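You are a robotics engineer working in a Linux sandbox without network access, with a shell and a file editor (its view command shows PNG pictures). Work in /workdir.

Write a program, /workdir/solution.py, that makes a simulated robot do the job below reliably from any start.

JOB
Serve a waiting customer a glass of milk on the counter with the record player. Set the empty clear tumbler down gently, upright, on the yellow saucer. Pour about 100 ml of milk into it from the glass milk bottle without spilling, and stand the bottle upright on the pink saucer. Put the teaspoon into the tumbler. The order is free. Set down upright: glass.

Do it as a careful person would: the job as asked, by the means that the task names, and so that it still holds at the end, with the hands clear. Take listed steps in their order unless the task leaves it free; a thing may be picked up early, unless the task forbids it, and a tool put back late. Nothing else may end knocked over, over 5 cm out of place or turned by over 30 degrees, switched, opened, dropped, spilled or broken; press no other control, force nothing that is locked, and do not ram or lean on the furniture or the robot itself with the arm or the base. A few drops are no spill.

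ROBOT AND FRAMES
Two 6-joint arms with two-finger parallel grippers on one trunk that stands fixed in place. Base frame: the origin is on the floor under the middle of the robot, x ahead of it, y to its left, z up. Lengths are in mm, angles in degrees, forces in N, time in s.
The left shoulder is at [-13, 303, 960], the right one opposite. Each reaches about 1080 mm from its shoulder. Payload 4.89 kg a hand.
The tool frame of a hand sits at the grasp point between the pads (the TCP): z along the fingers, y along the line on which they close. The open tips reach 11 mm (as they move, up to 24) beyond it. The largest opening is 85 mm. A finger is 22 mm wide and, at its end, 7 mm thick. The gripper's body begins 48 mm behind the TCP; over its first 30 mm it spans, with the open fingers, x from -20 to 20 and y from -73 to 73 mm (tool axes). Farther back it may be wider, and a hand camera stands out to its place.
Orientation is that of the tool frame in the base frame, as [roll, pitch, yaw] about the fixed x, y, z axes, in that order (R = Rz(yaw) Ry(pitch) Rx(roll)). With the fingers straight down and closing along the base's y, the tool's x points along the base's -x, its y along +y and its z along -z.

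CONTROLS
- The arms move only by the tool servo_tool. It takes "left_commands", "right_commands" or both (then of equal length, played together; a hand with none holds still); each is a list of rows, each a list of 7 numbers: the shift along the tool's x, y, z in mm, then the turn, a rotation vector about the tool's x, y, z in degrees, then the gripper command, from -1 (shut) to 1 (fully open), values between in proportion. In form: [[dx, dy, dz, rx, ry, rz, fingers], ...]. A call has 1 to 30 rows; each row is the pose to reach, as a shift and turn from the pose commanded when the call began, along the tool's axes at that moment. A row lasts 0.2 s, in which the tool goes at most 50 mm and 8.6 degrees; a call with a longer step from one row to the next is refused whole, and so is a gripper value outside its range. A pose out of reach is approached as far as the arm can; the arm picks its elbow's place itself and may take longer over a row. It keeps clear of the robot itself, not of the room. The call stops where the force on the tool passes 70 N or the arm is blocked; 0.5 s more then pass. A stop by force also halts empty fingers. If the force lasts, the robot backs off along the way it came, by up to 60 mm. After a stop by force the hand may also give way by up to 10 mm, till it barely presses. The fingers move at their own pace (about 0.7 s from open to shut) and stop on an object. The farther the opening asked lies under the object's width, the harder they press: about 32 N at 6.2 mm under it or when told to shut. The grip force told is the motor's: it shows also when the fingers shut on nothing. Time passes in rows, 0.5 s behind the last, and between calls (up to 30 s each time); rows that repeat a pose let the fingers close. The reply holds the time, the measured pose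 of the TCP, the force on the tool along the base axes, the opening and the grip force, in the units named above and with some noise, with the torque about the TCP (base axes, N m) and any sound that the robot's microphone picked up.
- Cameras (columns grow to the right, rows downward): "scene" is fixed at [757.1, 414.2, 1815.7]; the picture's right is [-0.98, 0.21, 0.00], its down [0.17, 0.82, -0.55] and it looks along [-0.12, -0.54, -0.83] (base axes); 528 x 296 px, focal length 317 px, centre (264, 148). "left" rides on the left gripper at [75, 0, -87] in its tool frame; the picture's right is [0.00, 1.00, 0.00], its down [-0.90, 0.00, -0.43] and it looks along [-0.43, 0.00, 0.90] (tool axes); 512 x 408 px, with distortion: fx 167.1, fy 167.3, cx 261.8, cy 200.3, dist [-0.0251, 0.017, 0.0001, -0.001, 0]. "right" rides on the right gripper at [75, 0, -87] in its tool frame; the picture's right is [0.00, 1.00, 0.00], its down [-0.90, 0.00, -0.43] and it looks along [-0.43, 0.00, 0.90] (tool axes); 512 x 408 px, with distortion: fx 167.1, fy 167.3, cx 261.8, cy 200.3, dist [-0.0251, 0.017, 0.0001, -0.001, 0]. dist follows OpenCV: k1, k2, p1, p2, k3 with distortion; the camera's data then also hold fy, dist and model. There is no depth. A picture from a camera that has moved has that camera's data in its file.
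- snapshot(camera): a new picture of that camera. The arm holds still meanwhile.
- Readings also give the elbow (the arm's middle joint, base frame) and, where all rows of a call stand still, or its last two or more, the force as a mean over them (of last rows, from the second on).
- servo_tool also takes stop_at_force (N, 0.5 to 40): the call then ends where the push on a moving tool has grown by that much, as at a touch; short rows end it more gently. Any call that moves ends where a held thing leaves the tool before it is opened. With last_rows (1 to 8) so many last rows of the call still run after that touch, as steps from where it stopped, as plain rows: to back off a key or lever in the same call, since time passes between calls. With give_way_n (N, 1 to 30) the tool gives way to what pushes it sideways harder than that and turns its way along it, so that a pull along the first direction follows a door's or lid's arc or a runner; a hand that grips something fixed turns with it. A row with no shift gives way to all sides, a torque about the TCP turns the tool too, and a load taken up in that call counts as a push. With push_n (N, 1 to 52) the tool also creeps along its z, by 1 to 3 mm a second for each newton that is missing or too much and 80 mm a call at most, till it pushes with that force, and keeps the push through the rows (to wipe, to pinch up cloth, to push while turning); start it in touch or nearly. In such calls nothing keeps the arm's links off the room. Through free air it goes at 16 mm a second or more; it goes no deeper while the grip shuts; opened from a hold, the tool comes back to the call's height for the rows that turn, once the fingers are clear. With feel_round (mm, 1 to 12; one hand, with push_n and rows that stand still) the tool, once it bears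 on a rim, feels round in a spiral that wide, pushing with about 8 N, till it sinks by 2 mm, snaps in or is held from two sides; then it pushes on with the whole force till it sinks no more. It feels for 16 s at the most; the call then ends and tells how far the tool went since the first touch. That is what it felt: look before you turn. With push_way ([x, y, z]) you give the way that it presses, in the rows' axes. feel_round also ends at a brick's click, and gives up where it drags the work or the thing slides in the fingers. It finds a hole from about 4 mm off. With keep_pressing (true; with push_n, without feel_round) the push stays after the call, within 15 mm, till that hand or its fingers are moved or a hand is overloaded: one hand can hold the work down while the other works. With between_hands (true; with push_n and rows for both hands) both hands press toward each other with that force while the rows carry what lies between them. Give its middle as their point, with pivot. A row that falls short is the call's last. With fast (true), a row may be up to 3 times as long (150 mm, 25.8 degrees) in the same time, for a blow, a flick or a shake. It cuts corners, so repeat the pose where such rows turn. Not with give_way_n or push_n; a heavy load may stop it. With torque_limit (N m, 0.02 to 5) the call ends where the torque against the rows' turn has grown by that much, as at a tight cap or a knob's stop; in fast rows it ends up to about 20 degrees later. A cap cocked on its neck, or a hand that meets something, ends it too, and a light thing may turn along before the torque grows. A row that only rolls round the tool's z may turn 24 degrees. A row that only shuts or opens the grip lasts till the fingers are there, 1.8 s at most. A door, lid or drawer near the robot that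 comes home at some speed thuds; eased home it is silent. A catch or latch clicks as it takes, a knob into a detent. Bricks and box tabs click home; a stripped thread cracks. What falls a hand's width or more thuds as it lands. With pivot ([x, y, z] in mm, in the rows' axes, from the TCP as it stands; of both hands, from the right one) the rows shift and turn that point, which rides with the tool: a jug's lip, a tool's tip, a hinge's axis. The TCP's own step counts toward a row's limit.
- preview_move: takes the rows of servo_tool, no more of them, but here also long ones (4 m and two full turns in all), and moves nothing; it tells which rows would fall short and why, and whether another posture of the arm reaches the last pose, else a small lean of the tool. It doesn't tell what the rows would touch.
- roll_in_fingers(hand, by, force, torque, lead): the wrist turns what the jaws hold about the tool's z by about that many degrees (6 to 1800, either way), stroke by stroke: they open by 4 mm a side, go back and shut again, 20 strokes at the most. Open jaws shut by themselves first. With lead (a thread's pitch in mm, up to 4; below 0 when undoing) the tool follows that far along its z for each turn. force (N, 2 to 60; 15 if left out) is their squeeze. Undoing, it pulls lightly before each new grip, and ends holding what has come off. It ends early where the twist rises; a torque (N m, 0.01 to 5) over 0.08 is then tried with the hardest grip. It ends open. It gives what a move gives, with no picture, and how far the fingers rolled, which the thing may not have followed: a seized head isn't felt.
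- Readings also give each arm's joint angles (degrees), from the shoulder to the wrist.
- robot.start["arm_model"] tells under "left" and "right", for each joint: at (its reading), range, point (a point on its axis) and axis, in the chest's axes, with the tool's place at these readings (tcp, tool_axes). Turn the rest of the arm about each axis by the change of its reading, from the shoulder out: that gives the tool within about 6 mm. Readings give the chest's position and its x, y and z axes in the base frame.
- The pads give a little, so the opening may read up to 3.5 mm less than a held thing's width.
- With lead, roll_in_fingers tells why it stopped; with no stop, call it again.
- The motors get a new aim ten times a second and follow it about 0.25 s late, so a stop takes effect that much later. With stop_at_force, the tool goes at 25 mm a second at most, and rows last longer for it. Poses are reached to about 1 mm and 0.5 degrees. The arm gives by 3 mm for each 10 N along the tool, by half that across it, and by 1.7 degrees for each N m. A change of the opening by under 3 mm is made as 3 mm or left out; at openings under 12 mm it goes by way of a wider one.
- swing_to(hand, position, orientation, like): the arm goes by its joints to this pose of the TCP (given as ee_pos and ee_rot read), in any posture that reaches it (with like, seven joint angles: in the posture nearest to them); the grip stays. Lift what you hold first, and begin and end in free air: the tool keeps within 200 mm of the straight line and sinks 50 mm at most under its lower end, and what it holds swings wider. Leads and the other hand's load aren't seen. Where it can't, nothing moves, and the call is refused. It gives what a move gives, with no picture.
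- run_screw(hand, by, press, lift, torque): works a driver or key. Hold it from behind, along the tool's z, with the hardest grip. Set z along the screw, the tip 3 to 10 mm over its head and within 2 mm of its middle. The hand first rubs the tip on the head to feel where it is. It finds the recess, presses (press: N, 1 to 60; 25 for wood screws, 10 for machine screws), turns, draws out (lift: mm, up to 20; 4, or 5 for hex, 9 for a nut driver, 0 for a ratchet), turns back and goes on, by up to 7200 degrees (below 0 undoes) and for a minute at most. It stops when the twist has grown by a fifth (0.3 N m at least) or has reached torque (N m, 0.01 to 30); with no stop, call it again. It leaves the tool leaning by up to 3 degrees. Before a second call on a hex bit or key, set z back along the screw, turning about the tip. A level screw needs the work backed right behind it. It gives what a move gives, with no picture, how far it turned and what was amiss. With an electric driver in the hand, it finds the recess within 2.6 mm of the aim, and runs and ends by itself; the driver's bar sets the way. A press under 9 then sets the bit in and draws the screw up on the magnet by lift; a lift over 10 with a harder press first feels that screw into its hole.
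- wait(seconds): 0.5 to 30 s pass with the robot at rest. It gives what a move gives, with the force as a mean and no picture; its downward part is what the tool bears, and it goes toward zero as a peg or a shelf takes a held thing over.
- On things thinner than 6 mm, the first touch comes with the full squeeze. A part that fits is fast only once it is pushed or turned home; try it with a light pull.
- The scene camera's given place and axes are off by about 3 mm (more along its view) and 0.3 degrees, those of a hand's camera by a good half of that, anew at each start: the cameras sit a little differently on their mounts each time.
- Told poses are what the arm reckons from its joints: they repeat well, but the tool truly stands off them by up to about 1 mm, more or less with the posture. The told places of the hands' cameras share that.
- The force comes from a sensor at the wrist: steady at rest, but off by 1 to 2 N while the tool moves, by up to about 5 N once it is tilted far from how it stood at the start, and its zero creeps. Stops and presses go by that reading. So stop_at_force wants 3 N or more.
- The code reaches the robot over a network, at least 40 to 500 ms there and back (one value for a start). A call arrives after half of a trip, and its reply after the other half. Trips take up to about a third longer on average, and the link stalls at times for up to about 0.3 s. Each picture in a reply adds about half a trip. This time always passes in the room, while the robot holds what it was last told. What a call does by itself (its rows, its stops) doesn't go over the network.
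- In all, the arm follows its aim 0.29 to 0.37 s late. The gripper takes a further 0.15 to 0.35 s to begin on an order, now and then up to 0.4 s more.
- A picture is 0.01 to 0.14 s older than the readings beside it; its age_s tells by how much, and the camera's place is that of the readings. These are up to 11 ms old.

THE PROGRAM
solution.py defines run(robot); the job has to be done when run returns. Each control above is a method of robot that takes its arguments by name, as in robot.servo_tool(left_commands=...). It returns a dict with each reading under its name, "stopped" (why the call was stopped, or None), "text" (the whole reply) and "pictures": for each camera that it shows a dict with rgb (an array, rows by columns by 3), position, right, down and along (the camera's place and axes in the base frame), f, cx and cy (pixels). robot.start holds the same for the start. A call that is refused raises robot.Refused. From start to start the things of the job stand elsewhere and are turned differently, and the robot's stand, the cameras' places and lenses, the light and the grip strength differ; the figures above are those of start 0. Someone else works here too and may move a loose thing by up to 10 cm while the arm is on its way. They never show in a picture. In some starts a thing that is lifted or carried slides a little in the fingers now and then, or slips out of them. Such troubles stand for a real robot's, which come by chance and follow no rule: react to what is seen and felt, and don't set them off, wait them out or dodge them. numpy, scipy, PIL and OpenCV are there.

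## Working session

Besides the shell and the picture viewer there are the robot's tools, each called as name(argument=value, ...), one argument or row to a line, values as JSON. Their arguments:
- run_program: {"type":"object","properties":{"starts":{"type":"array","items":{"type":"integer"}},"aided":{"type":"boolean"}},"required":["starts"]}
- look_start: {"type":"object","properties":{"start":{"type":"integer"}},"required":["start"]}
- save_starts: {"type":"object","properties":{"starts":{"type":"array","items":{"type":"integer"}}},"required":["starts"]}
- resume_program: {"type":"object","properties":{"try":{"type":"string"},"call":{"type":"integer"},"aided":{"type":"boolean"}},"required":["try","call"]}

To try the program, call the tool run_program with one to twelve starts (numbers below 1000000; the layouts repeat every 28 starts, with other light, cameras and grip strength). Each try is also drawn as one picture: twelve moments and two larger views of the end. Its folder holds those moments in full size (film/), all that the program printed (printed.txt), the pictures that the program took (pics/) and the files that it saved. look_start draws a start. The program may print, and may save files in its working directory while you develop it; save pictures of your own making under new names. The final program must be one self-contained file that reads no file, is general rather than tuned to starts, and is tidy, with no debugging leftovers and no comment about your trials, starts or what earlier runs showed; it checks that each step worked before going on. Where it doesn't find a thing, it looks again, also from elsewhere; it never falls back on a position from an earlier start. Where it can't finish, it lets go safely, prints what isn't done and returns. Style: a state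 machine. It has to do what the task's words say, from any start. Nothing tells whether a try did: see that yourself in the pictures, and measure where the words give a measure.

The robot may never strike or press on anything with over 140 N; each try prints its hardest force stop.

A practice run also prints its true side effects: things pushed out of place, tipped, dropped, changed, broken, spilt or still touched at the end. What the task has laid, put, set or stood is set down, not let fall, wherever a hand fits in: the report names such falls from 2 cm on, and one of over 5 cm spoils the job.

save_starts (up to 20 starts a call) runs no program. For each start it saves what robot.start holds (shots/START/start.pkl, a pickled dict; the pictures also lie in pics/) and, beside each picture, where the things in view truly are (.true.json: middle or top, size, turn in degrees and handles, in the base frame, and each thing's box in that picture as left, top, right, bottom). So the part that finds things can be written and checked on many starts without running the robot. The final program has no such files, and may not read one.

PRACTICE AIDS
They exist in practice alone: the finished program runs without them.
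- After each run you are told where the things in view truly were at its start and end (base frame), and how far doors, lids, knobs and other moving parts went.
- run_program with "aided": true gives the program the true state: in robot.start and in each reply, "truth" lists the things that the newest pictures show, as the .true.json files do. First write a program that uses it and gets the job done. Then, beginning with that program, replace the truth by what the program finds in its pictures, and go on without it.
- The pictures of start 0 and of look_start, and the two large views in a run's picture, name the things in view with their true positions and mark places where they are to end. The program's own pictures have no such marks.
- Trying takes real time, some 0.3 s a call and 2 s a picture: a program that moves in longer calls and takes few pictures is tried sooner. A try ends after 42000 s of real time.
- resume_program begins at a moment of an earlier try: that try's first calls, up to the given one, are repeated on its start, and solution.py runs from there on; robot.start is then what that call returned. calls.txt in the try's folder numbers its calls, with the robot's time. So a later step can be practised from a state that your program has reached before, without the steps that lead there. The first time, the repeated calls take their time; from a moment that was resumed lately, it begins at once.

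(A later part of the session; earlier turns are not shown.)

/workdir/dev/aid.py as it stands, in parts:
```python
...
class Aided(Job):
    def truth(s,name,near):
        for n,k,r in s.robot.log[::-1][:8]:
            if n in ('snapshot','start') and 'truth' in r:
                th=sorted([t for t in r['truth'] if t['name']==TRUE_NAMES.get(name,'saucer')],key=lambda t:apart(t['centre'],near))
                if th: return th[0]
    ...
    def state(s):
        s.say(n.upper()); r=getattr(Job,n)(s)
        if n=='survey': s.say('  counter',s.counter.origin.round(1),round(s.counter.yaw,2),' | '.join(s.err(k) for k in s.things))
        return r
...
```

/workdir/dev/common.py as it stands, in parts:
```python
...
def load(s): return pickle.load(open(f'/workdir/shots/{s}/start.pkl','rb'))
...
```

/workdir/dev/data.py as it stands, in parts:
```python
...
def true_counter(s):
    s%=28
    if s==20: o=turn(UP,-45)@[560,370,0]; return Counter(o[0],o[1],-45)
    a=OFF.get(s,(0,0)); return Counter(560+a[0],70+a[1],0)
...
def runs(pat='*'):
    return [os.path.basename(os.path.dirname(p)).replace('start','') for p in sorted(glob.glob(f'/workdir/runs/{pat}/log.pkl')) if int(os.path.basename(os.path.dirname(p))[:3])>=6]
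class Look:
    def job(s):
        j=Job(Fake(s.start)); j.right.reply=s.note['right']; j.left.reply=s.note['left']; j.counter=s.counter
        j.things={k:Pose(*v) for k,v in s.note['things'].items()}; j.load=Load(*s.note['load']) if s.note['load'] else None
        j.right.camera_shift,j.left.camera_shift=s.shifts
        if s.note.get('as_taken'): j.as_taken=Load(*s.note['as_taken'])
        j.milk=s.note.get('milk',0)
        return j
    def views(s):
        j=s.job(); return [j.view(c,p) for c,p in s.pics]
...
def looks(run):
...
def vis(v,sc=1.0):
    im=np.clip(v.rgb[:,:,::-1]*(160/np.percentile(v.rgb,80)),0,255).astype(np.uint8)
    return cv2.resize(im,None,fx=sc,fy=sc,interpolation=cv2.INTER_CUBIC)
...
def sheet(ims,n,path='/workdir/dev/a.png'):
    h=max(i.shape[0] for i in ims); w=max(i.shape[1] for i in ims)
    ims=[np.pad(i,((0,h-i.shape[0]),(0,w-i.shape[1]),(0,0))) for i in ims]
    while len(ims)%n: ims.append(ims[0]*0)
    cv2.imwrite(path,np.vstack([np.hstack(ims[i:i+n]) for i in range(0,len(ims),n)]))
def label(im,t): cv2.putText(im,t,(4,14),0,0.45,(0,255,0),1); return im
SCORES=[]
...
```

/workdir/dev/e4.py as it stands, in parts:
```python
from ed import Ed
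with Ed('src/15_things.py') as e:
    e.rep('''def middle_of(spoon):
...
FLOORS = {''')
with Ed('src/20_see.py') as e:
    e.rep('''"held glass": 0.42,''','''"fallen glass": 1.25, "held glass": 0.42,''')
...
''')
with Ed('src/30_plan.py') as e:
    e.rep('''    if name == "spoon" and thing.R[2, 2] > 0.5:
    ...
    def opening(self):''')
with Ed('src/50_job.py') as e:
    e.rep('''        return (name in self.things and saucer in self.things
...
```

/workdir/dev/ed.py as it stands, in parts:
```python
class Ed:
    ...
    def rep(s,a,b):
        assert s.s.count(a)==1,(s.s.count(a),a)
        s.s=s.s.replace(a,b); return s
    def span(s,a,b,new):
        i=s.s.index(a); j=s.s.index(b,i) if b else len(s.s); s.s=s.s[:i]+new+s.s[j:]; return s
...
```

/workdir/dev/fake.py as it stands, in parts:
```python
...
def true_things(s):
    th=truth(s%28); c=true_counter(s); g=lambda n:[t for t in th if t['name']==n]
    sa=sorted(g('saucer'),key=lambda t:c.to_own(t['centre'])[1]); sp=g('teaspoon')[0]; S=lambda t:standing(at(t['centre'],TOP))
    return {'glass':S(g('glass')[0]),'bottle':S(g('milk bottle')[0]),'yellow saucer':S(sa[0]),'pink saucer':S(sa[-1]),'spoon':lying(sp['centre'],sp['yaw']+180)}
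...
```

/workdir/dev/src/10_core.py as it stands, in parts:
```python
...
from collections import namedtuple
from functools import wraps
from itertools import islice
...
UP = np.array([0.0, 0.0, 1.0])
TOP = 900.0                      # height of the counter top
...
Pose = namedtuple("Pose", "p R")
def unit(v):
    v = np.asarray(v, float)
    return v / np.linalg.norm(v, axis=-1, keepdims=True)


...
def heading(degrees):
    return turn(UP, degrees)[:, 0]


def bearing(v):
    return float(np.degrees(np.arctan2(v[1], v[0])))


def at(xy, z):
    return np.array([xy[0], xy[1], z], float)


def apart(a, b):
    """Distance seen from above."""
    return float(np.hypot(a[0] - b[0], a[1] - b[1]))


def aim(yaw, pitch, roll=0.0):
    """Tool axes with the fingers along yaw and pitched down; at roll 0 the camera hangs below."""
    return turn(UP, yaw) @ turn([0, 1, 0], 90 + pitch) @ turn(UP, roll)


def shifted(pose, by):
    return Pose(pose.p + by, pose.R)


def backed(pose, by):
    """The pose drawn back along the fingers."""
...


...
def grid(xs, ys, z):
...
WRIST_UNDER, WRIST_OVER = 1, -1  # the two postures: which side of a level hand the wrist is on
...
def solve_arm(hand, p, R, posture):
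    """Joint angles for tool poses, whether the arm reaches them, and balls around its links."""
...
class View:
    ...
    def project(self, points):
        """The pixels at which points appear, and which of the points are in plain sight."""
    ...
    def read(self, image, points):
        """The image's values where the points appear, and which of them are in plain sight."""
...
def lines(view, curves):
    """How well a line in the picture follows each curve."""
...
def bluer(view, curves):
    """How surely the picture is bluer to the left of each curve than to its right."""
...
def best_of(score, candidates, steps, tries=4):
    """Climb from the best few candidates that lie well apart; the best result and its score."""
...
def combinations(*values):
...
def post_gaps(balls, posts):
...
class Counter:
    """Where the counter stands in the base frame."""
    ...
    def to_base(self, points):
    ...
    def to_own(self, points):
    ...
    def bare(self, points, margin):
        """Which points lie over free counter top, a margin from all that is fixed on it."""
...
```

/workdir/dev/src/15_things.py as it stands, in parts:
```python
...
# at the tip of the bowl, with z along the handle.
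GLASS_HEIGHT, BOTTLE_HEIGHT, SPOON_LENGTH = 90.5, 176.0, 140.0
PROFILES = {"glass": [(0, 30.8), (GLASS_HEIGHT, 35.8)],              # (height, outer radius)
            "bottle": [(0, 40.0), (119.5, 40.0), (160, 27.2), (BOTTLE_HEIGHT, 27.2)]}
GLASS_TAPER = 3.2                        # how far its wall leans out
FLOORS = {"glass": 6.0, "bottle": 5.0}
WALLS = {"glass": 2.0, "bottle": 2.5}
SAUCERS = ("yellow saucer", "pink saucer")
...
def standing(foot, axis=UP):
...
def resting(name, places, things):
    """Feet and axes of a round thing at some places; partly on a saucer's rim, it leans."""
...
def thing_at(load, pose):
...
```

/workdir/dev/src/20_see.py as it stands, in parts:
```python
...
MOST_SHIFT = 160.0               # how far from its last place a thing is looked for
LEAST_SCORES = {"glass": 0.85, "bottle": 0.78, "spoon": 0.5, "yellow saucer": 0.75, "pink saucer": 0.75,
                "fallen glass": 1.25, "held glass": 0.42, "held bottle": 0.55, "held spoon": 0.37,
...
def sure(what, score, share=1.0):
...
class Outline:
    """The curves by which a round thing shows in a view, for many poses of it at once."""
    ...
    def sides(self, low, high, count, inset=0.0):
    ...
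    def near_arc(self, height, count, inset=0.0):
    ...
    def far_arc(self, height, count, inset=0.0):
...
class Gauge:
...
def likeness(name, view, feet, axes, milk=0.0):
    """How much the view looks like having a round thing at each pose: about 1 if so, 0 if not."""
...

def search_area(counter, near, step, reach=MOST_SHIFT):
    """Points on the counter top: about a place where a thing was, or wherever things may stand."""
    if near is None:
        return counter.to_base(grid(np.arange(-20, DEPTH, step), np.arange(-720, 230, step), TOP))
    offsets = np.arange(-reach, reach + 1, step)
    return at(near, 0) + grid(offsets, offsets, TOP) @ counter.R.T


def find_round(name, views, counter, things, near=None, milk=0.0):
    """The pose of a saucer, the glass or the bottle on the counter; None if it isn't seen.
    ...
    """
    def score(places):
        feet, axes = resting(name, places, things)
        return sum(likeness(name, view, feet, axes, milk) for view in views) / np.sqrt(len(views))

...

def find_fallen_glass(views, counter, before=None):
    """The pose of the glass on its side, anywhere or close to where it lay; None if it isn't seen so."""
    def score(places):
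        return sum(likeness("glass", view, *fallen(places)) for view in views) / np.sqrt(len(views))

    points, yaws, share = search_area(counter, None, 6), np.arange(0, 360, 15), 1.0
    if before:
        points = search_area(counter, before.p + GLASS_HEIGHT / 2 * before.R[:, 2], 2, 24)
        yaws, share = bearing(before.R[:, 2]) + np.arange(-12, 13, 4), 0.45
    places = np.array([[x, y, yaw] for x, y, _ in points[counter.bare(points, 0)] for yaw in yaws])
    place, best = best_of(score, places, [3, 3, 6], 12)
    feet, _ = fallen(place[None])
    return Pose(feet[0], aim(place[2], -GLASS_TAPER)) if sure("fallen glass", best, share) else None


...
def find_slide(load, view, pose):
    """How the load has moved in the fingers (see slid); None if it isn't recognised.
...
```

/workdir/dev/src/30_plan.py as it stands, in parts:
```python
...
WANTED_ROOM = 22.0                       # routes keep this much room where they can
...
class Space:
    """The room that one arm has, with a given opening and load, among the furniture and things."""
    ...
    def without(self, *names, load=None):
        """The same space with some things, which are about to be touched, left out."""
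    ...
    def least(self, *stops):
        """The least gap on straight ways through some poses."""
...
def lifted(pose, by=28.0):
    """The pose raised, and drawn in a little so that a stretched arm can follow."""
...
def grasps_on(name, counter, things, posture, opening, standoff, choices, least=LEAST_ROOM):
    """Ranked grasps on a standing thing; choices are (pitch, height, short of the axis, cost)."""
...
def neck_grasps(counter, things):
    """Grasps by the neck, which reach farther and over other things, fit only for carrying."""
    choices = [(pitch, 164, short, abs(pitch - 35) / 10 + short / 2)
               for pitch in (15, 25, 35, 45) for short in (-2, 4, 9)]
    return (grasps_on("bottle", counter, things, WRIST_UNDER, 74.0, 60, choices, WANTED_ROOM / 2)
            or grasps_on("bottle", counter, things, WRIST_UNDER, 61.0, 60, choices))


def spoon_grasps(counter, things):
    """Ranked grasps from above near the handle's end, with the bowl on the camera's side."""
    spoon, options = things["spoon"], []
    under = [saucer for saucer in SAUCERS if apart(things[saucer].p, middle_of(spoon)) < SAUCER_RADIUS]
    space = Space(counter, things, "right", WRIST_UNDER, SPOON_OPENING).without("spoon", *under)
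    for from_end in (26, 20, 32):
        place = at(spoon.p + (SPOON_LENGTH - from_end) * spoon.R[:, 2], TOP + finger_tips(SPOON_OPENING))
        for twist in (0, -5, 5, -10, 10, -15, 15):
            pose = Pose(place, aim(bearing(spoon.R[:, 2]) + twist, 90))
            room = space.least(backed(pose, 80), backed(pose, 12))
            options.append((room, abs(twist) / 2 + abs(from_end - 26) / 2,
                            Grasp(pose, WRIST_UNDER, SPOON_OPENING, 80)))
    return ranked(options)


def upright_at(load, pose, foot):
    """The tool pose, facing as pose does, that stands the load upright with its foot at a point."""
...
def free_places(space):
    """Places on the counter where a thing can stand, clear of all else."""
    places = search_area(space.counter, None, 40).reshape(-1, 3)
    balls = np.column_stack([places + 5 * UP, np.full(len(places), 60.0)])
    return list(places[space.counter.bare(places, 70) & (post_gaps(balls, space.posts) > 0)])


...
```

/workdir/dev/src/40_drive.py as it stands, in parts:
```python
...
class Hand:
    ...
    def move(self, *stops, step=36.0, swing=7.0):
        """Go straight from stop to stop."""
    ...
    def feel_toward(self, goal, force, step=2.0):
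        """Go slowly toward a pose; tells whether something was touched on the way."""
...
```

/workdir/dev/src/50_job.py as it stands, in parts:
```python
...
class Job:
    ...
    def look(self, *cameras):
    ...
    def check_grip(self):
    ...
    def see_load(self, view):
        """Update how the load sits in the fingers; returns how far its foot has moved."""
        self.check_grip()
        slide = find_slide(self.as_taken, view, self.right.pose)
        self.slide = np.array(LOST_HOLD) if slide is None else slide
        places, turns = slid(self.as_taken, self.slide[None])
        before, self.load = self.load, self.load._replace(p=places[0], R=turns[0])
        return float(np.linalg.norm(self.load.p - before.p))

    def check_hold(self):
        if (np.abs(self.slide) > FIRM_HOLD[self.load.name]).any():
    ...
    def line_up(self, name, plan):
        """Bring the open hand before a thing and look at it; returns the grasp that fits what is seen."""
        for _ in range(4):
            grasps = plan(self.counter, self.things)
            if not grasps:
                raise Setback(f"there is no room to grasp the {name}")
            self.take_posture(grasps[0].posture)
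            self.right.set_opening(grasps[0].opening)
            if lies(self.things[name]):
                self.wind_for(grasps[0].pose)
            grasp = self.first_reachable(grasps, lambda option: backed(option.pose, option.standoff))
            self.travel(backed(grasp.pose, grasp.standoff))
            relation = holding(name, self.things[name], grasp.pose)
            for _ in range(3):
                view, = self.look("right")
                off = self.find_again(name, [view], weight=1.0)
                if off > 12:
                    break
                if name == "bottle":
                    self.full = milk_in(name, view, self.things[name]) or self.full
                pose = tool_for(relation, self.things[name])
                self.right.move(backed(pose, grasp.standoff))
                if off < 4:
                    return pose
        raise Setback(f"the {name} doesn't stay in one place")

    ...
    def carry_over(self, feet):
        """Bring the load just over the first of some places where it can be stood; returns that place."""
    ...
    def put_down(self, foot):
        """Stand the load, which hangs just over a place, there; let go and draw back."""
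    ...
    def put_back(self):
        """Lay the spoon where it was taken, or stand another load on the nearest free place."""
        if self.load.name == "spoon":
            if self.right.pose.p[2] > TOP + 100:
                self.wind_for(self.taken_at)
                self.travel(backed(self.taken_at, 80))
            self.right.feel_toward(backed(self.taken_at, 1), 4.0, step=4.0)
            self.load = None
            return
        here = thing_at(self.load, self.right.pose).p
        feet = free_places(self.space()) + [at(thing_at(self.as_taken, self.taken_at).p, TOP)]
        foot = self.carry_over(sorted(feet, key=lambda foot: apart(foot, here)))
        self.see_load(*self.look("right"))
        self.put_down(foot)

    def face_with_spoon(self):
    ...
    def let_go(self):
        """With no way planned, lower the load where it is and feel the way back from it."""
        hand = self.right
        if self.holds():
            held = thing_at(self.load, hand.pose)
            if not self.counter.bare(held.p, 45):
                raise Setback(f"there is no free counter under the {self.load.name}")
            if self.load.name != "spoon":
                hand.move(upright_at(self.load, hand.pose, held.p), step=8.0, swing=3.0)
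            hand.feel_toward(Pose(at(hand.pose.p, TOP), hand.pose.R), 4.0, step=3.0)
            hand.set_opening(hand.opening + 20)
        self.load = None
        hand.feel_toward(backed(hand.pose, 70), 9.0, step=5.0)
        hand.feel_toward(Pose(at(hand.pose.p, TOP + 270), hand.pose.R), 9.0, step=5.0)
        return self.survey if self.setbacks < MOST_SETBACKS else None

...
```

View /workdir/dev/a.png

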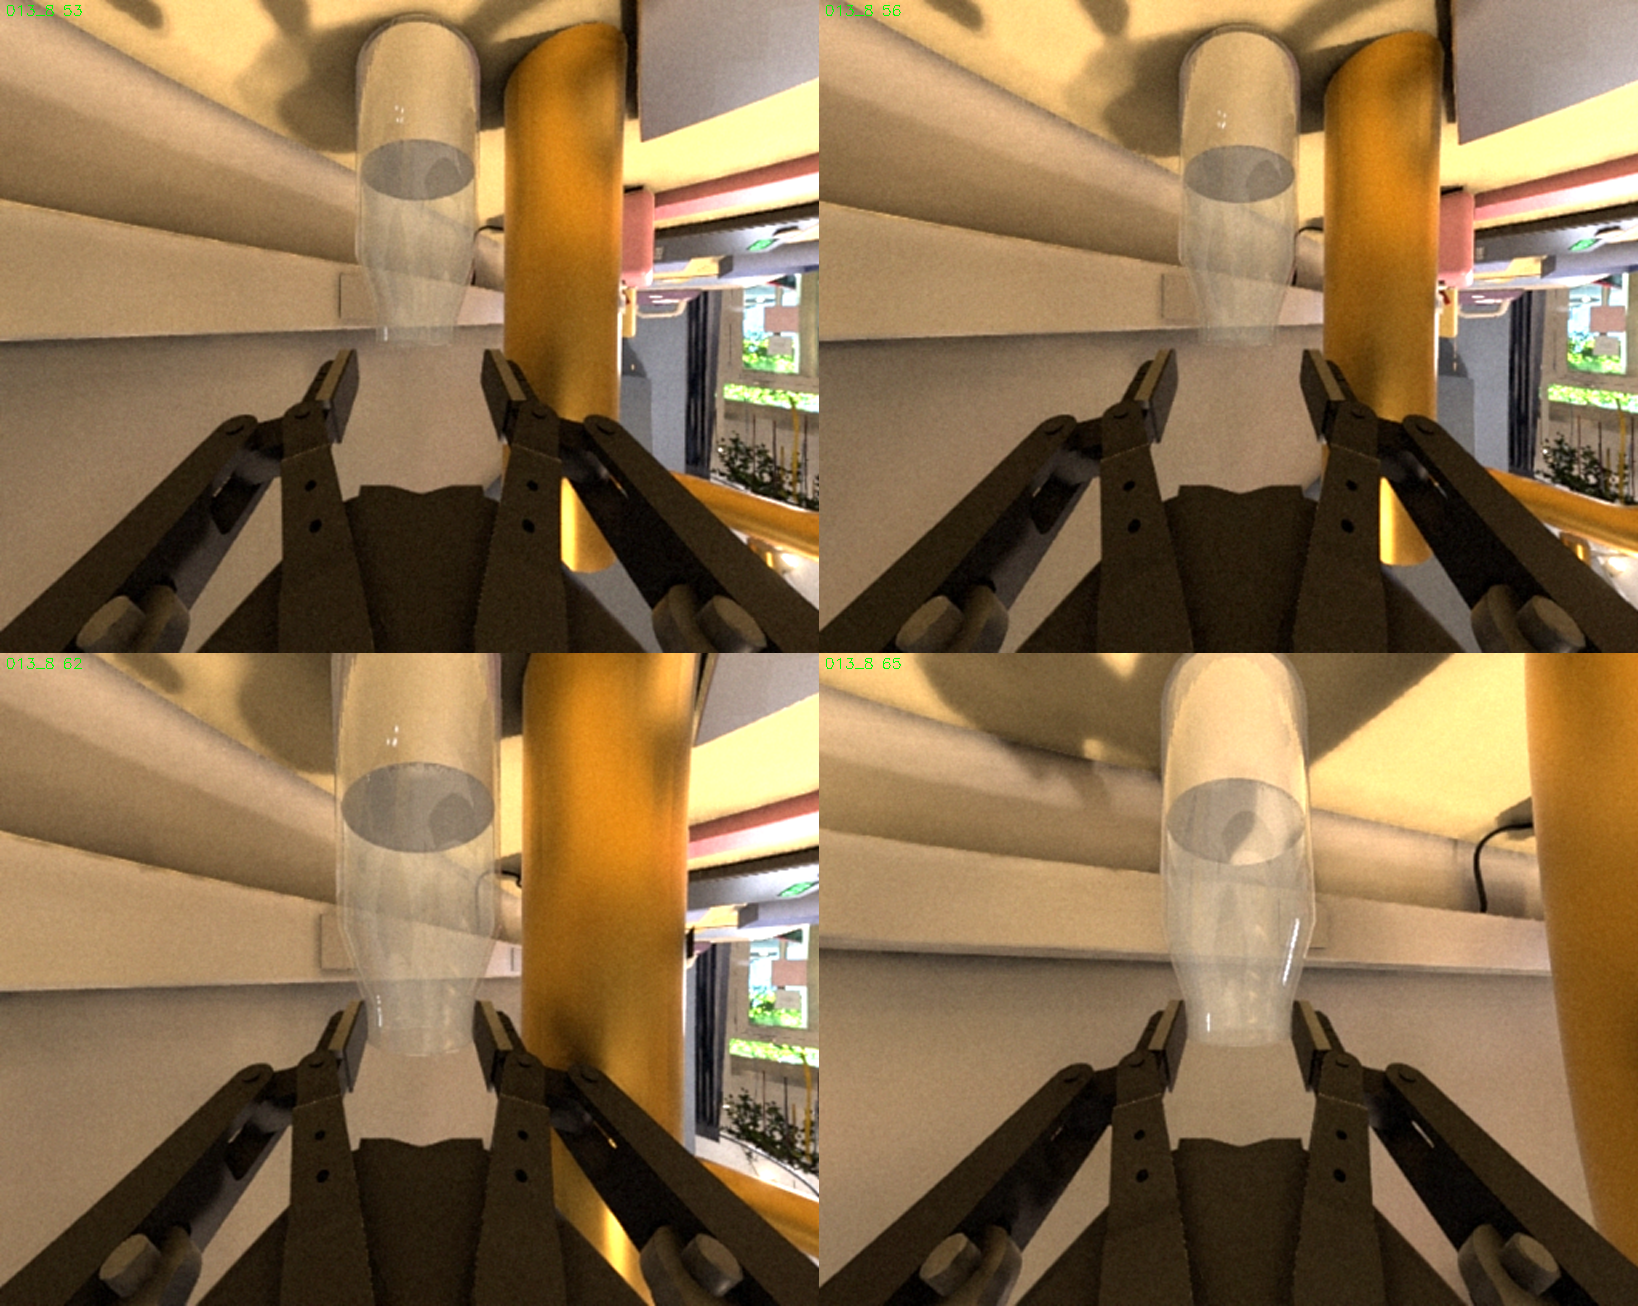

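```bash
cd /workdir/dev; export OMP_NUM_THREADS=1 OPENBLAS_NUM_THREADS=1; cat > t_neck.py <<'E'
from data import *
np.set_printoptions(precision=1,suppress=True,linewidth=200)
ls=looks('013_8'); ims=[]
for l in ls:
    if l.i in (53,56):
        j=l.job(); v=l.views()[0]; T=l.pose('bottle'); F=find_round('bottle',[v],l.counter,j.things,T.p)
        print(l.i,F.p-T.p,SCORES[-1],likeness('bottle',v,T.p[None],UP),l.shifts)
        for P in (T,F):
            sh=Outline('bottle',v,P.p[None],UP); im=vis(v,4)
            for cv in [*sh.sides(5,114,30,.5),*sh.sides(124,172,16,.5),sh.far_arc(176,20,.5),sh.near_arc(176,20,.5),sh.near_arc(0,30,2)]:
                for u in (v.project(cv[0])[0]+.5)*4-.5: cv2.circle(im,(int(u[0]),int(u[1])),1,(0,255,0),-1)
            ims.append(im[:950,820:1270])
sheet(ims,4)
c=true_counter(8); th={k:ls[-3].pose(k) for k in ('glass','bottle','spoon',*SAUCERS)}
foot=th['bottle'].p; print(foot)
for opening in (74,66,61):
  space=Space(c,th,'right',1,opening).without('bottle')
  for pitch in (10,15,20,25,35):
    for short in (-6,-2,2,6,10):
        best=(-1e4,)
        for yaw in np.arange(20,75,2.):
            pose=Pose(foot+164*UP-short*heading(yaw),aim(yaw,pitch)); best=max(best,(space.least(backed(pose,60),pose,lifted(pose)),yaw))
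        print('%6.1f@%2d'%best,end=' ')
    print(' opening',opening,'pitch',pitch)
E
python t_neck.py
```

```text
53 [-3.3 -2.4  0. ] 0.7953859685018974 [0.6] [array([ 1.4, -0.3, -4. ]), array([ 1.6, -0.1, -1.6])]
56 [-4.4 -4.3  0. ] 0.9091962715858 [0.7] [array([ 1.4, -0.3, -4. ]), array([ 1.6, -0.1, -1.6])]
[1040.    6.  900.]
 -34.7@36  -19.6@40  -12.0@42   -3.9@44   -4.1@44  opening 74 pitch 10
 -23.0@40  -16.3@42   -9.1@44    1.7@48    4.8@48  opening 74 pitch 15
 -11.3@40   -4.8@44    0.3@46    4.0@48    5.0@50  opening 74 pitch 20
 -13.8@38   -8.1@42   -3.3@44    4.0@48    5.0@50  opening 74 pitch 25
-1000.0@74 -1000.0@74 -1000.0@74  -12.1@36   -5.3@40  opening 74 pitch 35
 -34.7@36  -19.6@40  -12.0@42   -3.9@44   -4.1@44  opening 66 pitch 10
 -23.0@40  -16.3@42   -9.1@44    1.7@48    6.7@48  opening 66 pitch 15
  -9.7@40   -3.2@44    1.5@46    6.6@48    8.3@50  opening 66 pitch 20
 -10.8@38   -6.0@42   -1.7@44    5.4@48    8.3@50  opening 66 pitch 25
-1000.0@74 -1000.0@74 -1000.0@74   -9.5@36   -3.4@40  opening 66 pitch 35
 -34.7@36  -19.6@40  -12.0@42   -3.9@44   -4.1@44  opening 61 pitch 10
 -23.0@40  -16.3@42   -9.1@44    1.7@48    6.7@48  opening 61 pitch 15
  -9.7@40   -1.8@44    2.5@46    7.4@48   10.5@50  opening 61 pitch 20
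  -8.8@38   -4.4@42   -0.5@44    6.2@48   10.5@50  opening 61 pitch 25
-1000.0@74 -1000.0@74 -1000.0@74   -7.6@36   -2.0@40  opening 61 pitch 35
```

View /workdir/dev/a.png

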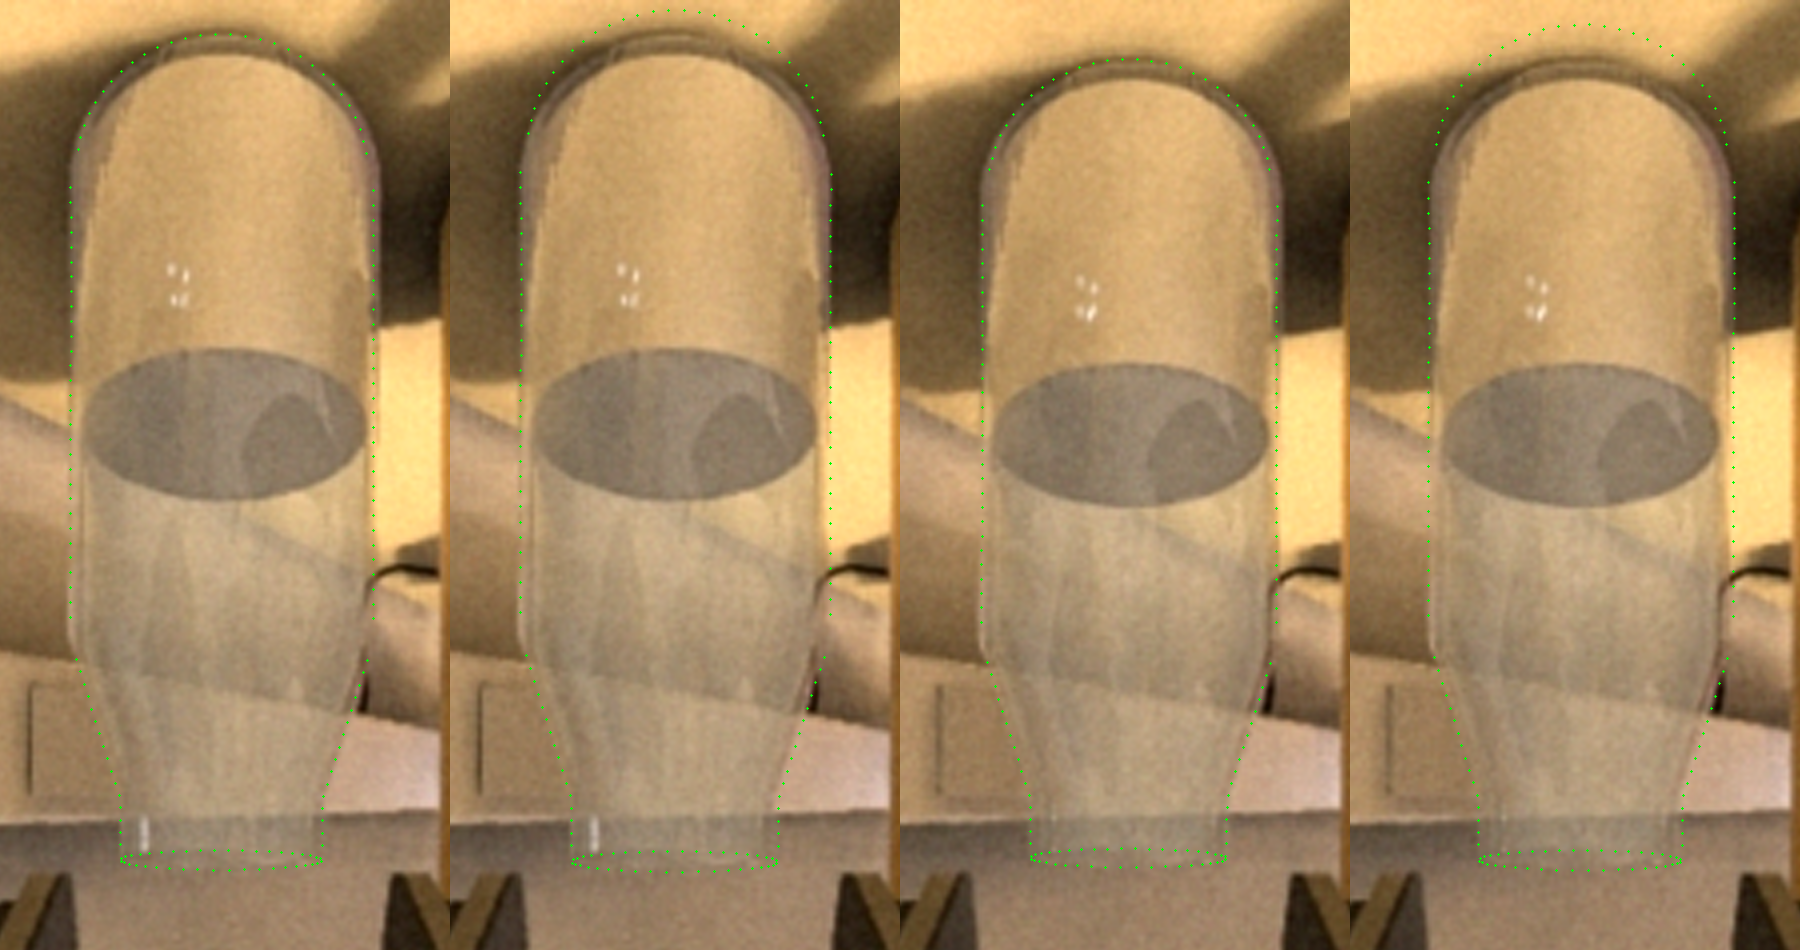

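```bash
cd /workdir/dev; export OMP_NUM_THREADS=1 OPENBLAS_NUM_THREADS=1; cat > t_lb.py <<'E'
from data import *
out=[]
G=combinations(np.arange(-9,9.1,.75),np.arange(-9,9.1,.75))
for run in runs():
    try: ls=looks(run)
    except Exception as e: continue
    seen=0
    for l in ls:
        j=l.job()
        if j.load or 'bottle' not in l.truth or l.truth['bottle']['tilt']>2: continue
        if not (l.state[0]=='line_up' and 'take_bottle' in l.state or l.state[0]=='put_on' and 'place_bottle' in l.state): continue
        v=l.views()[0]; T=l.pose('bottle'); P=j.right.pose
        if apart(T.p,P.p)>130: continue
        f=unit(P.R[:,2]*[1,1,0]); s=np.cross(UP,f)
        sh=Outline('bottle',v,T.p+G[:,:1]*f+G[:,1:]*s,UP); t={}
        for ins in (0.5,0,-.5):
            for k,cv in (('body',sh.sides(5,114,8,ins)),('neck',sh.sides(124,172,6,ins)),('farlip',[sh.far_arc(176,8,ins)]),('nearlip',[sh.near_arc(176,8,ins)])):
                t[k,ins,'l']=sum(lines(v,c) for c in cv); t[k,ins,'b']=sum(bluer(v,c) for c in cv)
        for h,ins in ((0,2),(0,1),(0,0),(5,2.5)):
            c=sh.near_arc(h,12,ins); t['foot',(h,ins),'l']=lines(v,c); t['foot',(h,ins),'b']=bluer(v,c)
        out.append((run,l.i,l.state[0],j.right.posture,t))
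pickle.dump((G,out),open('lb_terms.pkl','wb')); print(len(out))
E
python t_lb.py; cat > t_lb2.py <<'E'
import pickle,numpy as np,itertools
np.set_printoptions(precision=1,suppress=True,linewidth=200)
G,out=pickle.load(open('lb_terms.pkl','rb'))
def ev(W):
    return np.array([G[sum(w*t[k] for k,w in W.items()).argmax()] for *_,t in out])
def mk(ins,wl,wb,foot,fl,fb,ml,nl):
    W={(k,ins,m):w for k in('body','neck','farlip') for m,w in(('l',wl),('b',wb))}; W['foot',foot,'l']=fl; W['foot',foot,'b']=fb; W['foot',(5,2.5),'l']=ml; W['nearlip',ins,'l']=nl; return W
lu=np.array([o[2]=='line_up' for o in out])
def st(e): return 'lineup mean %s rms %s max %s | after mean %s rms %s max %s'%(e[lu].mean(0),np.sqrt((e[lu]**2).mean(0)),abs(e[lu]).max(0),e[~lu].mean(0),np.sqrt((e[~lu]**2).mean(0)),abs(e[~lu]).max(0))
e0=ev(mk(.5,.6,.3,(0,2),.6,.3,0,0)); print('now',st(e0),e0[-2:].ravel())
rows=[]
for p in itertools.product([.5,0,-.5],[.6],[.15,.3],[(0,2),(0,1),(0,0)],[.6,1.2,2],[0,.3,.6],[0,.6,1.2],[0,.6]):
    e=ev(mk(*p)); rows.append((np.sqrt((e[lu]**2).sum(1).mean())+.15*abs(e[lu]).max()+.3*np.sqrt((e[~lu]**2).sum(1).mean()),p,st(e),e[-2:].ravel()))
for r in sorted(rows,key=lambda r:r[0])[:14]: print(*r[1:])
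E
python t_lb2.py
```

```text
59
now lineup mean [-0.7 -0.2] rms [1.7 0.9] max [6.8 2.2] | after mean [ 4.3 -0.5] rms [5.9 1.7] max [9.  3.8] [-3.8  0.8 -6.8  0.8]
(0, 0.6, 0.15, (0, 2), 2, 0.6, 1.2, 0.6) lineup mean [-0.2 -0.1] rms [1.2 0.8] max [2.2 2.2] | after mean [ 0.7 -0.9] rms [2.2 1.3] max [3.8 2.2] [-2.2  0.8 -2.2  0. ]
(0, 0.6, 0.15, (0, 2), 2, 0.6, 0.6, 0.6) lineup mean [ 0.  -0.2] rms [1.1 0.8] max [2.2 2.2] | after mean [ 1. -1.] rms [2.8 1.4] max [6. 3.] [-2.2  0.8 -2.2  0. ]
(0, 0.6, 0.15, (0, 2), 2, 0.6, 0, 0.6) lineup mean [ 0.2 -0.2] rms [1.1 0.8] max [2.2 2.2] | after mean [ 1.2 -0.9] rms [3.  1.4] max [6. 3.] [-2.2  0.8 -2.2  0. ]
(0, 0.6, 0.15, (0, 2), 2, 0.6, 1.2, 0) lineup mean [-0.1 -0.1] rms [1.1 0.8] max [2.2 2.2] | after mean [ 1.6 -0.9] rms [3.  1.4] max [9. 3.] [-2.2  0.8 -2.2  0. ]
(0, 0.6, 0.15, (0, 2), 2, 0.6, 0.6, 0) lineup mean [ 0.  -0.2] rms [1.1 0.8] max [2.2 2.2] | after mean [ 1.7 -0.9] rms [3.1 1.3] max [9. 3.] [-2.2  0.8 -2.2  0. ]
(0.5, 0.6, 0.15, (0, 2), 2, 0.6, 0, 0.6) lineup mean [-0.2 -0.2] rms [1.1 0.8] max [2.2 2.2] | after mean [ 1.2 -1. ] rms [3.  1.5] max [6.8 3. ] [-2.2  0.8 -2.2  0. ]
(0.5, 0.6, 0.15, (0, 2), 2, 0.6, 0.6, 0.6) lineup mean [-0.3 -0.2] rms [1.1 0.9] max [2.2 2.2] | after mean [ 1.  -1.2] rms [2.9 1.7] max [6.8 3. ] [-2.2  0.8 -2.2  0. ]
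(0, 0.6, 0.15, (0, 2), 0.6, 0.6, 0.6, 0) lineup mean [-0.1 -0.2] rms [1.  0.8] max [2.2 2.2] | after mean [ 1.3 -0.8] rms [3.6 1.3] max [9. 3.] [-0.8  0.8 -2.2  0. ]
(0.5, 0.6, 0.15, (0, 2), 2, 0.6, 0, 0) lineup mean [-0.1 -0.2] rms [1.  0.8] max [2.2 2.2] | after mean [ 2.1 -1.5] rms [3.2 1.7] max [9. 3.] [-2.2  0.8 -2.2  0. ]
(0, 0.6, 0.15, (0, 2), 0.6, 0.6, 1.2, 0) lineup mean [-0.3 -0.2] rms [1.  0.8] max [2.2 2.2] | after mean [ 1.2 -0.8] rms [3.6 1.3] max [9. 3.] [-0.8  0.8 -0.8  0. ]
(0, 0.6, 0.15, (0, 2), 1.2, 0.6, 1.2, 0) lineup mean [-0.2 -0.1] rms [1.1 0.8] max [2.2 2.2] | after mean [ 1.3 -0.8] rms [3.4 1.3] max [9. 3.] [-2.2  0.8 -0.8  0. ]
(0, 0.6, 0.15, (0, 2), 2, 0.3, 0.6, 0.6) lineup mean [ 0.1 -0.1] rms [1.2 0.8] max [2.2 2.2] | after mean [ 2.  -1.1] rms [3.1 1.4] max [9. 3.] [-2.2  0.8 -2.2  0. ]
(0, 0.6, 0.15, (0, 1), 1.2, 0.3, 1.2, 0) lineup mean [ 0.7 -0.1] rms [1.4 0.9] max [2.2 2.2] | after mean [ 1.5 -0.9] rms [2.4 1.3] max [4.5 2.2] [-1.5  0.8 -1.5  0.8]
(0.5, 0.6, 0.15, (0, 1), 2, 0.3, 1.2, 0) lineup mean [ 0.3 -0.3] rms [1.3 1. ] max [2.2 2.2] | after mean [ 1.7 -1.2] rms [2.3 1.4] max [4.5 2.2] [-0.8  0.  -0.8 -0.8]
```

```bash
cd /workdir/dev; export OMP_NUM_THREADS=1 OPENBLAS_NUM_THREADS=1; cat > t_sb.py <<'E'
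from data import *
out=[]
for run in sys.argv[2:]:
    ls=looks(run); groups=[];cur=[]
    for l in ls:
        if l.state[0]=='survey':
            cur.append(l)
            if len(l.pics)==2: groups.append(cur); cur=[]
    for g in groups[:(3 if run=='010_8' else 1)]:
        views=[v for l in g for v in l.views()]; c=g[0].counter; T=g[-1].pose('bottle')
        if T is None: continue
        pl=search_area(c,None,4).reshape(-1,3); pl=pl[c.bare(pl,20)]; pl=pl[np.linalg.norm((pl-T.p)[:,:2],axis=1)>25]
        near=T.p+grid(np.arange(-8,8.1,1),np.arange(-8,8.1,1),0).reshape(-1,3); pl=np.vstack([near,pl]); t={}
        for v in views:
            sh=Outline('bottle',v,pl,UP)
            for k,cv in (('side',[*sh.sides(5,114,8,.25),*sh.sides(124,172,6,.25),sh.far_arc(176,8,.25)]),('nearlip',[sh.near_arc(176,8,.25)]),('foot',[sh.near_arc(0,12,2)]),('milk',[sh.near_arc(5,12,2.5)])):
                for m,f in (('l',lines),('b',bluer)): t[k,m]=t.get((k,m),0)+sum(f(v,x) for x in cv).astype(np.float32)/np.sqrt(len(views))
        out.append((run,g[0].i,len(near),(near-T.p)[:,:2],t))
pickle.dump(out,open(sys.argv[1],'wb'))
E
(python t_sb.py sb1.pkl 012_13 012_15 012_16 012_17 012_19 012_20 011_10 011_11 011_12 010_8 013_8 008_2 008_3 & python t_sb.py sb2.pkl 012_21 012_23 012_24 012_25 012_26 012_27 011_22 011_6 011_9 010_5 010_7 010_18 008_14 008_4 008_8 009_8; wait); cat > t_sb2.py <<'E'
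import pickle,numpy as np,itertools
np.set_printoptions(precision=2,suppress=True,linewidth=220)
out=pickle.load(open('sb1.pkl','rb'))+pickle.load(open('sb2.pkl','rb'))
print([o[0] for o in out])
for p in [(.6,.3,0,.6,.3,0),(.6,.15,.6,2,.6,1.2),(.6,.15,.6,1.2,.6,.6),(.6,.2,.6,1.2,.6,.6),(.6,.2,0,1.2,.6,.6),(.6,.3,.6,2,.6,1.2),(.6,.15,.6,.6,.3,.6)]:
    W=dict(zip([('side','l'),('side','b'),('nearlip','l'),('foot','l'),('foot','b'),('milk','l')],p)); r=[]
    for run,i,n,off,t in out:
        s=sum(w*t[k] for k,w in W.items()); r.append((s[:n].max(),s[n:].max(),np.linalg.norm(off[s[:n].argmax()])))
    r=np.array(r); print(p,'true min',np.sort(r[:,0])[:7],'false max',np.sort(r[:,1])[-4:],'ratio',np.sort(r[:,0]/r[:,1])[:5],'err %.1f %.1f'%(r[:,2].mean(),r[:,2].max()))
E
python t_sb2.py
```

```text
['012_13', '012_15', '012_16', '012_17', '012_19', '012_20', '011_10', '011_11', '011_12', '010_8', '010_8', '010_8', '013_8', '008_2', '008_3', '012_21', '012_23', '012_24', '012_25', '012_26', '012_27', '011_22', '011_6', '011_9', '010_5', '010_7', '010_18', '008_14', '008_4', '008_8', '009_8']
(0.6, 0.3, 0, 0.6, 0.3, 0) true min [0.75 0.9  0.94 0.94 0.96 1.02 1.4 ] false max [1.08 1.1  1.21 1.27] ratio [1.6  1.61 1.65 1.7  1.76] err 2.3 5.0
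(0.6, 0.15, 0.6, 2, 0.6, 1.2) true min [1.01 1.09 1.09 1.13 1.14 1.24 1.66] false max [1.41 1.42 1.43 1.71] ratio [1.12 1.19 1.19 1.21 1.23] err 2.5 4.5
(0.6, 0.15, 0.6, 1.2, 0.6, 0.6) true min [0.85 0.94 0.95 0.98 0.98 1.05 1.43] false max [1.06 1.1  1.11 1.23] ratio [1.19 1.27 1.32 1.37 1.46] err 2.5 5.1
(0.6, 0.2, 0.6, 1.2, 0.6, 0.6) true min [0.92 1.02 1.04 1.07 1.07 1.15 1.57] false max [1.14 1.21 1.24 1.26] ratio [1.23 1.31 1.38 1.45 1.51] err 2.5 5.1
(0.6, 0.2, 0, 1.2, 0.6, 0.6) true min [0.91 1.   1.02 1.04 1.05 1.15 1.53] false max [1.14 1.21 1.22 1.26] ratio [1.28 1.31 1.39 1.45 1.48] err 2.5 5.1
(0.6, 0.3, 0.6, 2, 0.6, 1.2) true min [1.21 1.35 1.36 1.41 1.41 1.54 2.08] false max [1.58 1.6  1.74 1.81] ratio [1.22 1.28 1.3  1.35 1.41] err 2.4 5.1
(0.6, 0.15, 0.6, 0.6, 0.3, 0.6) true min [0.62 0.72 0.73 0.76 0.76 0.79 1.11] false max [0.83 0.85 0.86 0.91] ratio [1.29 1.38 1.39 1.5  1.75] err 2.4 5.0
```

```bash
cd /workdir/dev; export OMP_NUM_THREADS=1 OPENBLAS_NUM_THREADS=1; cat > t_lb3.py <<'E'
exec(open('t_lb2.py').read().split('rows=[]')[0])
for fl,fb,ml in [(1.4,.3,1.2),(2,.6,1.5),(3,1,2),(3,.6,3),(2,1,2),(4,1.5,2)]:
    e=ev(mk(.5,.6,.3,(0,2),.6+fl,.3+fb,ml,0)); print(fl,fb,ml,st(e),e[-2:].ravel())
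E
python t_lb3.py
```

```text
now lineup mean [-0.7 -0.2] rms [1.7 0.9] max [6.8 2.2] | after mean [ 4.3 -0.5] rms [5.9 1.7] max [9.  3.8] [-3.8  0.8 -6.8  0.8]
1.4 0.3 1.2 lineup mean [-0.4 -0.2] rms [1.1 0.8] max [2.2 2.2] | after mean [ 1.9 -1.6] rms [3.1 1.9] max [9. 3.] [-2.2  0.8 -2.2  0. ]
2 0.6 1.5 lineup mean [-0.4 -0.2] rms [1.1 0.8] max [2.2 2.2] | after mean [ 2.  -1.6] rms [3.1 1.9] max [9. 3.] [-2.2  0.8 -0.8  0. ]
3 1 2 lineup mean [-0.4 -0.3] rms [1.1 0.8] max [2.2 2.2] | after mean [ 1.4 -1.9] rms [2.2 2.1] max [4.5 3. ] [-2.2  0.8 -0.8  0. ]
3 0.6 3 lineup mean [-0.7 -0.2] rms [1.3 0.8] max [2.2 2.2] | after mean [ 1.5 -1.5] rms [3.  1.7] max [9. 3.] [-2.2  0.8 -0.8  0. ]
2 1 2 lineup mean [-0.4 -0.2] rms [1.1 0.8] max [2.2 2.2] | after mean [ 2.  -1.7] rms [3.1 1.9] max [9. 3.] [-2.2  0.8 -0.8  0. ]
4 1.5 2 lineup mean [-0.3 -0.3] rms [1.  0.8] max [2.2 2.2] | after mean [ 1.4 -1.9] rms [2.3 2.1] max [4.5 3. ] [-2.2  0.8 -0.8  0. ]
```

```bash
cd /workdir/dev; export OMP_NUM_THREADS=1 OPENBLAS_NUM_THREADS=1; cat > e5.py <<'E'
from ed import Ed
with Ed('src/20_see.py') as e:
    e.rep('"bottle": 0.78,','"bottle": 0.7,')
    e.rep('''def search_area(''','''def bottle_foot(view, feet, axes):
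    """How well the edges at the bottle's foot fit; they tell best how far away it stands."""
    shape = Outline("bottle", view, feet, axes)
    foot, floor = shape.near_arc(0, 12, 2), shape.near_arc(FLOORS["bottle"], 12, WALLS["bottle"])
    return 3 * lines(view, foot) + bluer(view, foot) + 2 * lines(view, floor)


def search_area(''')
    e.span('''    def score(places):
        feet, axes = resting(name, places, things)
''','''def find_fallen_glass''','''    def score(places, exactly=False):
        feet, axes = resting(name, places, things)
        return sum(likeness(name, view, feet, axes, milk) + (exactly and bottle_foot(view, feet, axes))
                   for view in views) / np.sqrt(len(views))

    def best_about(place, **options):
        places = search_area(counter, place, 1, 8).reshape(-1, 3)[:, :2]
        return best_of(partial(score, **options), places, [0.5] * 2, 1)

    step = 4.0 if name in SAUCERS else 3.0 if near is None else 2.0
    places = search_area(counter, near, step).reshape(-1, 3)
    places = places[counter.bare(places, 20), :2]
    for other in {"glass", "bottle"} & set(things) - {name} if name not in SAUCERS else ():
        places = places[np.linalg.norm(places - things[other].p[:2], axis=1) > 60]
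    place, best = best_of(score, places, [step / 2] * 2)
    share = 1.0
    if near is not None and (close_by := best_about(near))[1] > best - 0.25:
        (place, best), share = close_by, 0.62
    if name == "bottle":
        place, _ = best_about(place, exactly=True)
    feet, axes = resting(name, place[None], things)
    return standing(feet[0], axes[0]) if sure(name, best, share) else None


''')
with Ed('src/10_core.py') as e:
    e.rep('from functools import wraps','from functools import partial, wraps')
with Ed('src/30_plan.py') as e:
    e.span('''    choices = [(pitch, 164,''','''def spoon_grasps''','''    choices = [(pitch, NECK_HEIGHT + (11 + short * np.sin(np.radians(pitch))) / np.cos(np.radians(pitch)),
                short, abs(pitch - 30) / 10 + 1.5 * short) for pitch in (15, 22, 30, 40) for short in (-2, 2, 6, 10)]
    return (grasps_on("bottle", counter, things, WRIST_UNDER, 74.0, 60, choices[::4], WANTED_ROOM / 2)
            or grasps_on("bottle", counter, things, WRIST_UNDER, 63.0, 60, choices))


''')
    e.rep('''    return list(places[space.counter.bare(places, 70) & (post_gaps(balls, space.posts) > 0)])''',
    '''    handy = space.counter.to_own(places)[:, 0] < 390
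    return list(places[handy & space.counter.bare(places, 70) & (post_gaps(balls, space.posts) > 0)])''')
    e.rep('"""Places on the counter where a thing can stand, clear of all else."""','"""Places on the counter where a thing can stand, within easy reach and clear of all else."""')
with Ed('src/15_things.py') as e:
    e.rep('''GLASS_HEIGHT, BOTTLE_HEIGHT, SPOON_LENGTH = 90.5, 176.0, 140.0''','''GLASS_HEIGHT, BOTTLE_HEIGHT, NECK_HEIGHT, SPOON_LENGTH = 90.5, 176.0, 160.0, 140.0''')
    e.rep('(160, 27.2)','(NECK_HEIGHT, 27.2)')
with Ed('src/50_job.py') as e:
    e.rep('''        """Update how the load sits in the fingers; returns how far its foot has moved."""
        self.check_grip()
        slide = find_slide(self.as_taken, view, self.right.pose)
''','''        """Update how the load sits in the fingers; returns how far its foot has moved.

        A bottle that hangs by its neck stays plumb and has no room to slide.
        """
        self.check_grip()
        if np.linalg.norm(self.as_taken.p) > NECK_HEIGHT:
            return 0.0
        slide = find_slide(self.as_taken, view, self.right.pose)
''')
    e.rep('''        foot = self.carry_over(sorted(feet, key=lambda foot: apart(foot, here)))
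        self.see_load(*self.look("right"))
        self.put_down(foot)
''','''        for _ in range(3):
            foot = self.carry_over(sorted(feet, key=lambda foot: apart(foot, here)))
            if self.see_load(*self.look("right")) < 6:
                break
        self.put_down(foot)
''')
    e.rep('''        feet = free_places(self.space()) + [at(thing_at(self.as_taken, self.taken_at).p, TOP)]
''','''        feet = free_places(self.space()) or [at(thing_at(self.as_taken, self.taken_at).p, TOP)]
''')
    e.rep('''                hand.move(upright_at(self.load, hand.pose, held.p), step=8.0, swing=3.0)
''','''                hand.feel_toward(upright_at(self.load, hand.pose, held.p), 9.0, step=5.0)
''')
E
python e5.py; cat > t_neck2.py <<'E'
from data import *
np.set_printoptions(precision=1,suppress=True,linewidth=200)
import fake
th=fake.true_things(8); th['glass']=standing(th['yellow saucer'].p); rng=np.random.default_rng(0)
for k in range(14):
    c=Counter(560+rng.normal()*1.5*(k>0),70+rng.normal()*1.5*(k>0),0); t={**th,'bottle':shifted(th['bottle'],rng.normal(size=3)*[1.5,1.5,0]*(k>0))}
    G=neck_grasps(c,t); 
    if not G: print('none'); continue
    g=G[0]; sp=Space(c,t,'right',1,g.opening).without('bottle')
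    print(len(G),g.opening,'pitch %.0f yaw %.0f short %.1f h %.0f room %.1f elbow %.0f'%(np.degrees(np.arcsin(-g.pose.R[2,2])),bearing(g.pose.R[:,2]),apart(g.pose.p,t['bottle'].p),g.pose.p[2]-TOP,sp.least(backed(g.pose,60),g.pose,lifted(g.pose)),solve_arm('right',*g.pose,1)[0][2]))
E
python t_neck2.py
```

```text
3 63.0 pitch 22 yaw 48 short 10.0 h 176 room 9.6 elbow 12
5 63.0 pitch 22 yaw 48 short 10.0 h 176 room 12.5 elbow 10
5 63.0 pitch 22 yaw 49 short 6.0 h 174 room 7.4 elbow 12
2 63.0 pitch 22 yaw 49 short 10.0 h 176 room 8.7 elbow 12
4 63.0 pitch 22 yaw 49 short 6.0 h 174 room 8.7 elbow 7
4 63.0 pitch 22 yaw 48 short 6.0 h 174 room 6.7 elbow 9
2 63.0 pitch 22 yaw 49 short 10.0 h 176 room 9.1 elbow 11
2 63.0 pitch 22 yaw 49 short 10.0 h 176 room 7.5 elbow 11
2 63.0 pitch 22 yaw 49 short 10.0 h 176 room 11.3 elbow 8
none
2 63.0 pitch 22 yaw 49 short 10.0 h 176 room 7.1 elbow 11
4 63.0 pitch 22 yaw 48 short 10.0 h 176 room 11.7 elbow 11
1 63.0 pitch 22 yaw 48 short 10.0 h 176 room 9.0 elbow 8
2 63.0 pitch 22 yaw 48 short 10.0 h 176 room 11.6 elbow 8
```

```bash
cd /workdir/dev; export OMP_NUM_THREADS=1 OPENBLAS_NUM_THREADS=1; cat > t_tap.py <<'E'
from data import *
ims=[]
ls=looks('013_8')
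for l in ls:
    if l.i in (53,62,65,40) or (l.state[0]=='survey' and l.i in(13,16)):
        v=l.views()[0]; im=vis(v,1.6); c=l.counter
        for r,col in ((38,(0,255,0)),(33,(255,0,0))):
            p=c.to_base([415,0,0]); d=(v.eye-p)*[1,1,0]; D=np.linalg.norm(d); a=np.degrees(np.arccos(r/D))
            for s in (1,-1):
                P=np.array([p+r*heading(bearing(d)+s*a)+z*UP for z in np.arange(905,1200,6)])
                for u in (v.project(P)[0]+.5)*1.6-.5: cv2.circle(im,(int(u[0]),int(u[1])),1,col,-1)
        ims.append(label(im[:560,200:],str(l.i)))
sheet(ims,3)
E
python t_tap.py
```

```text
(no output)
```

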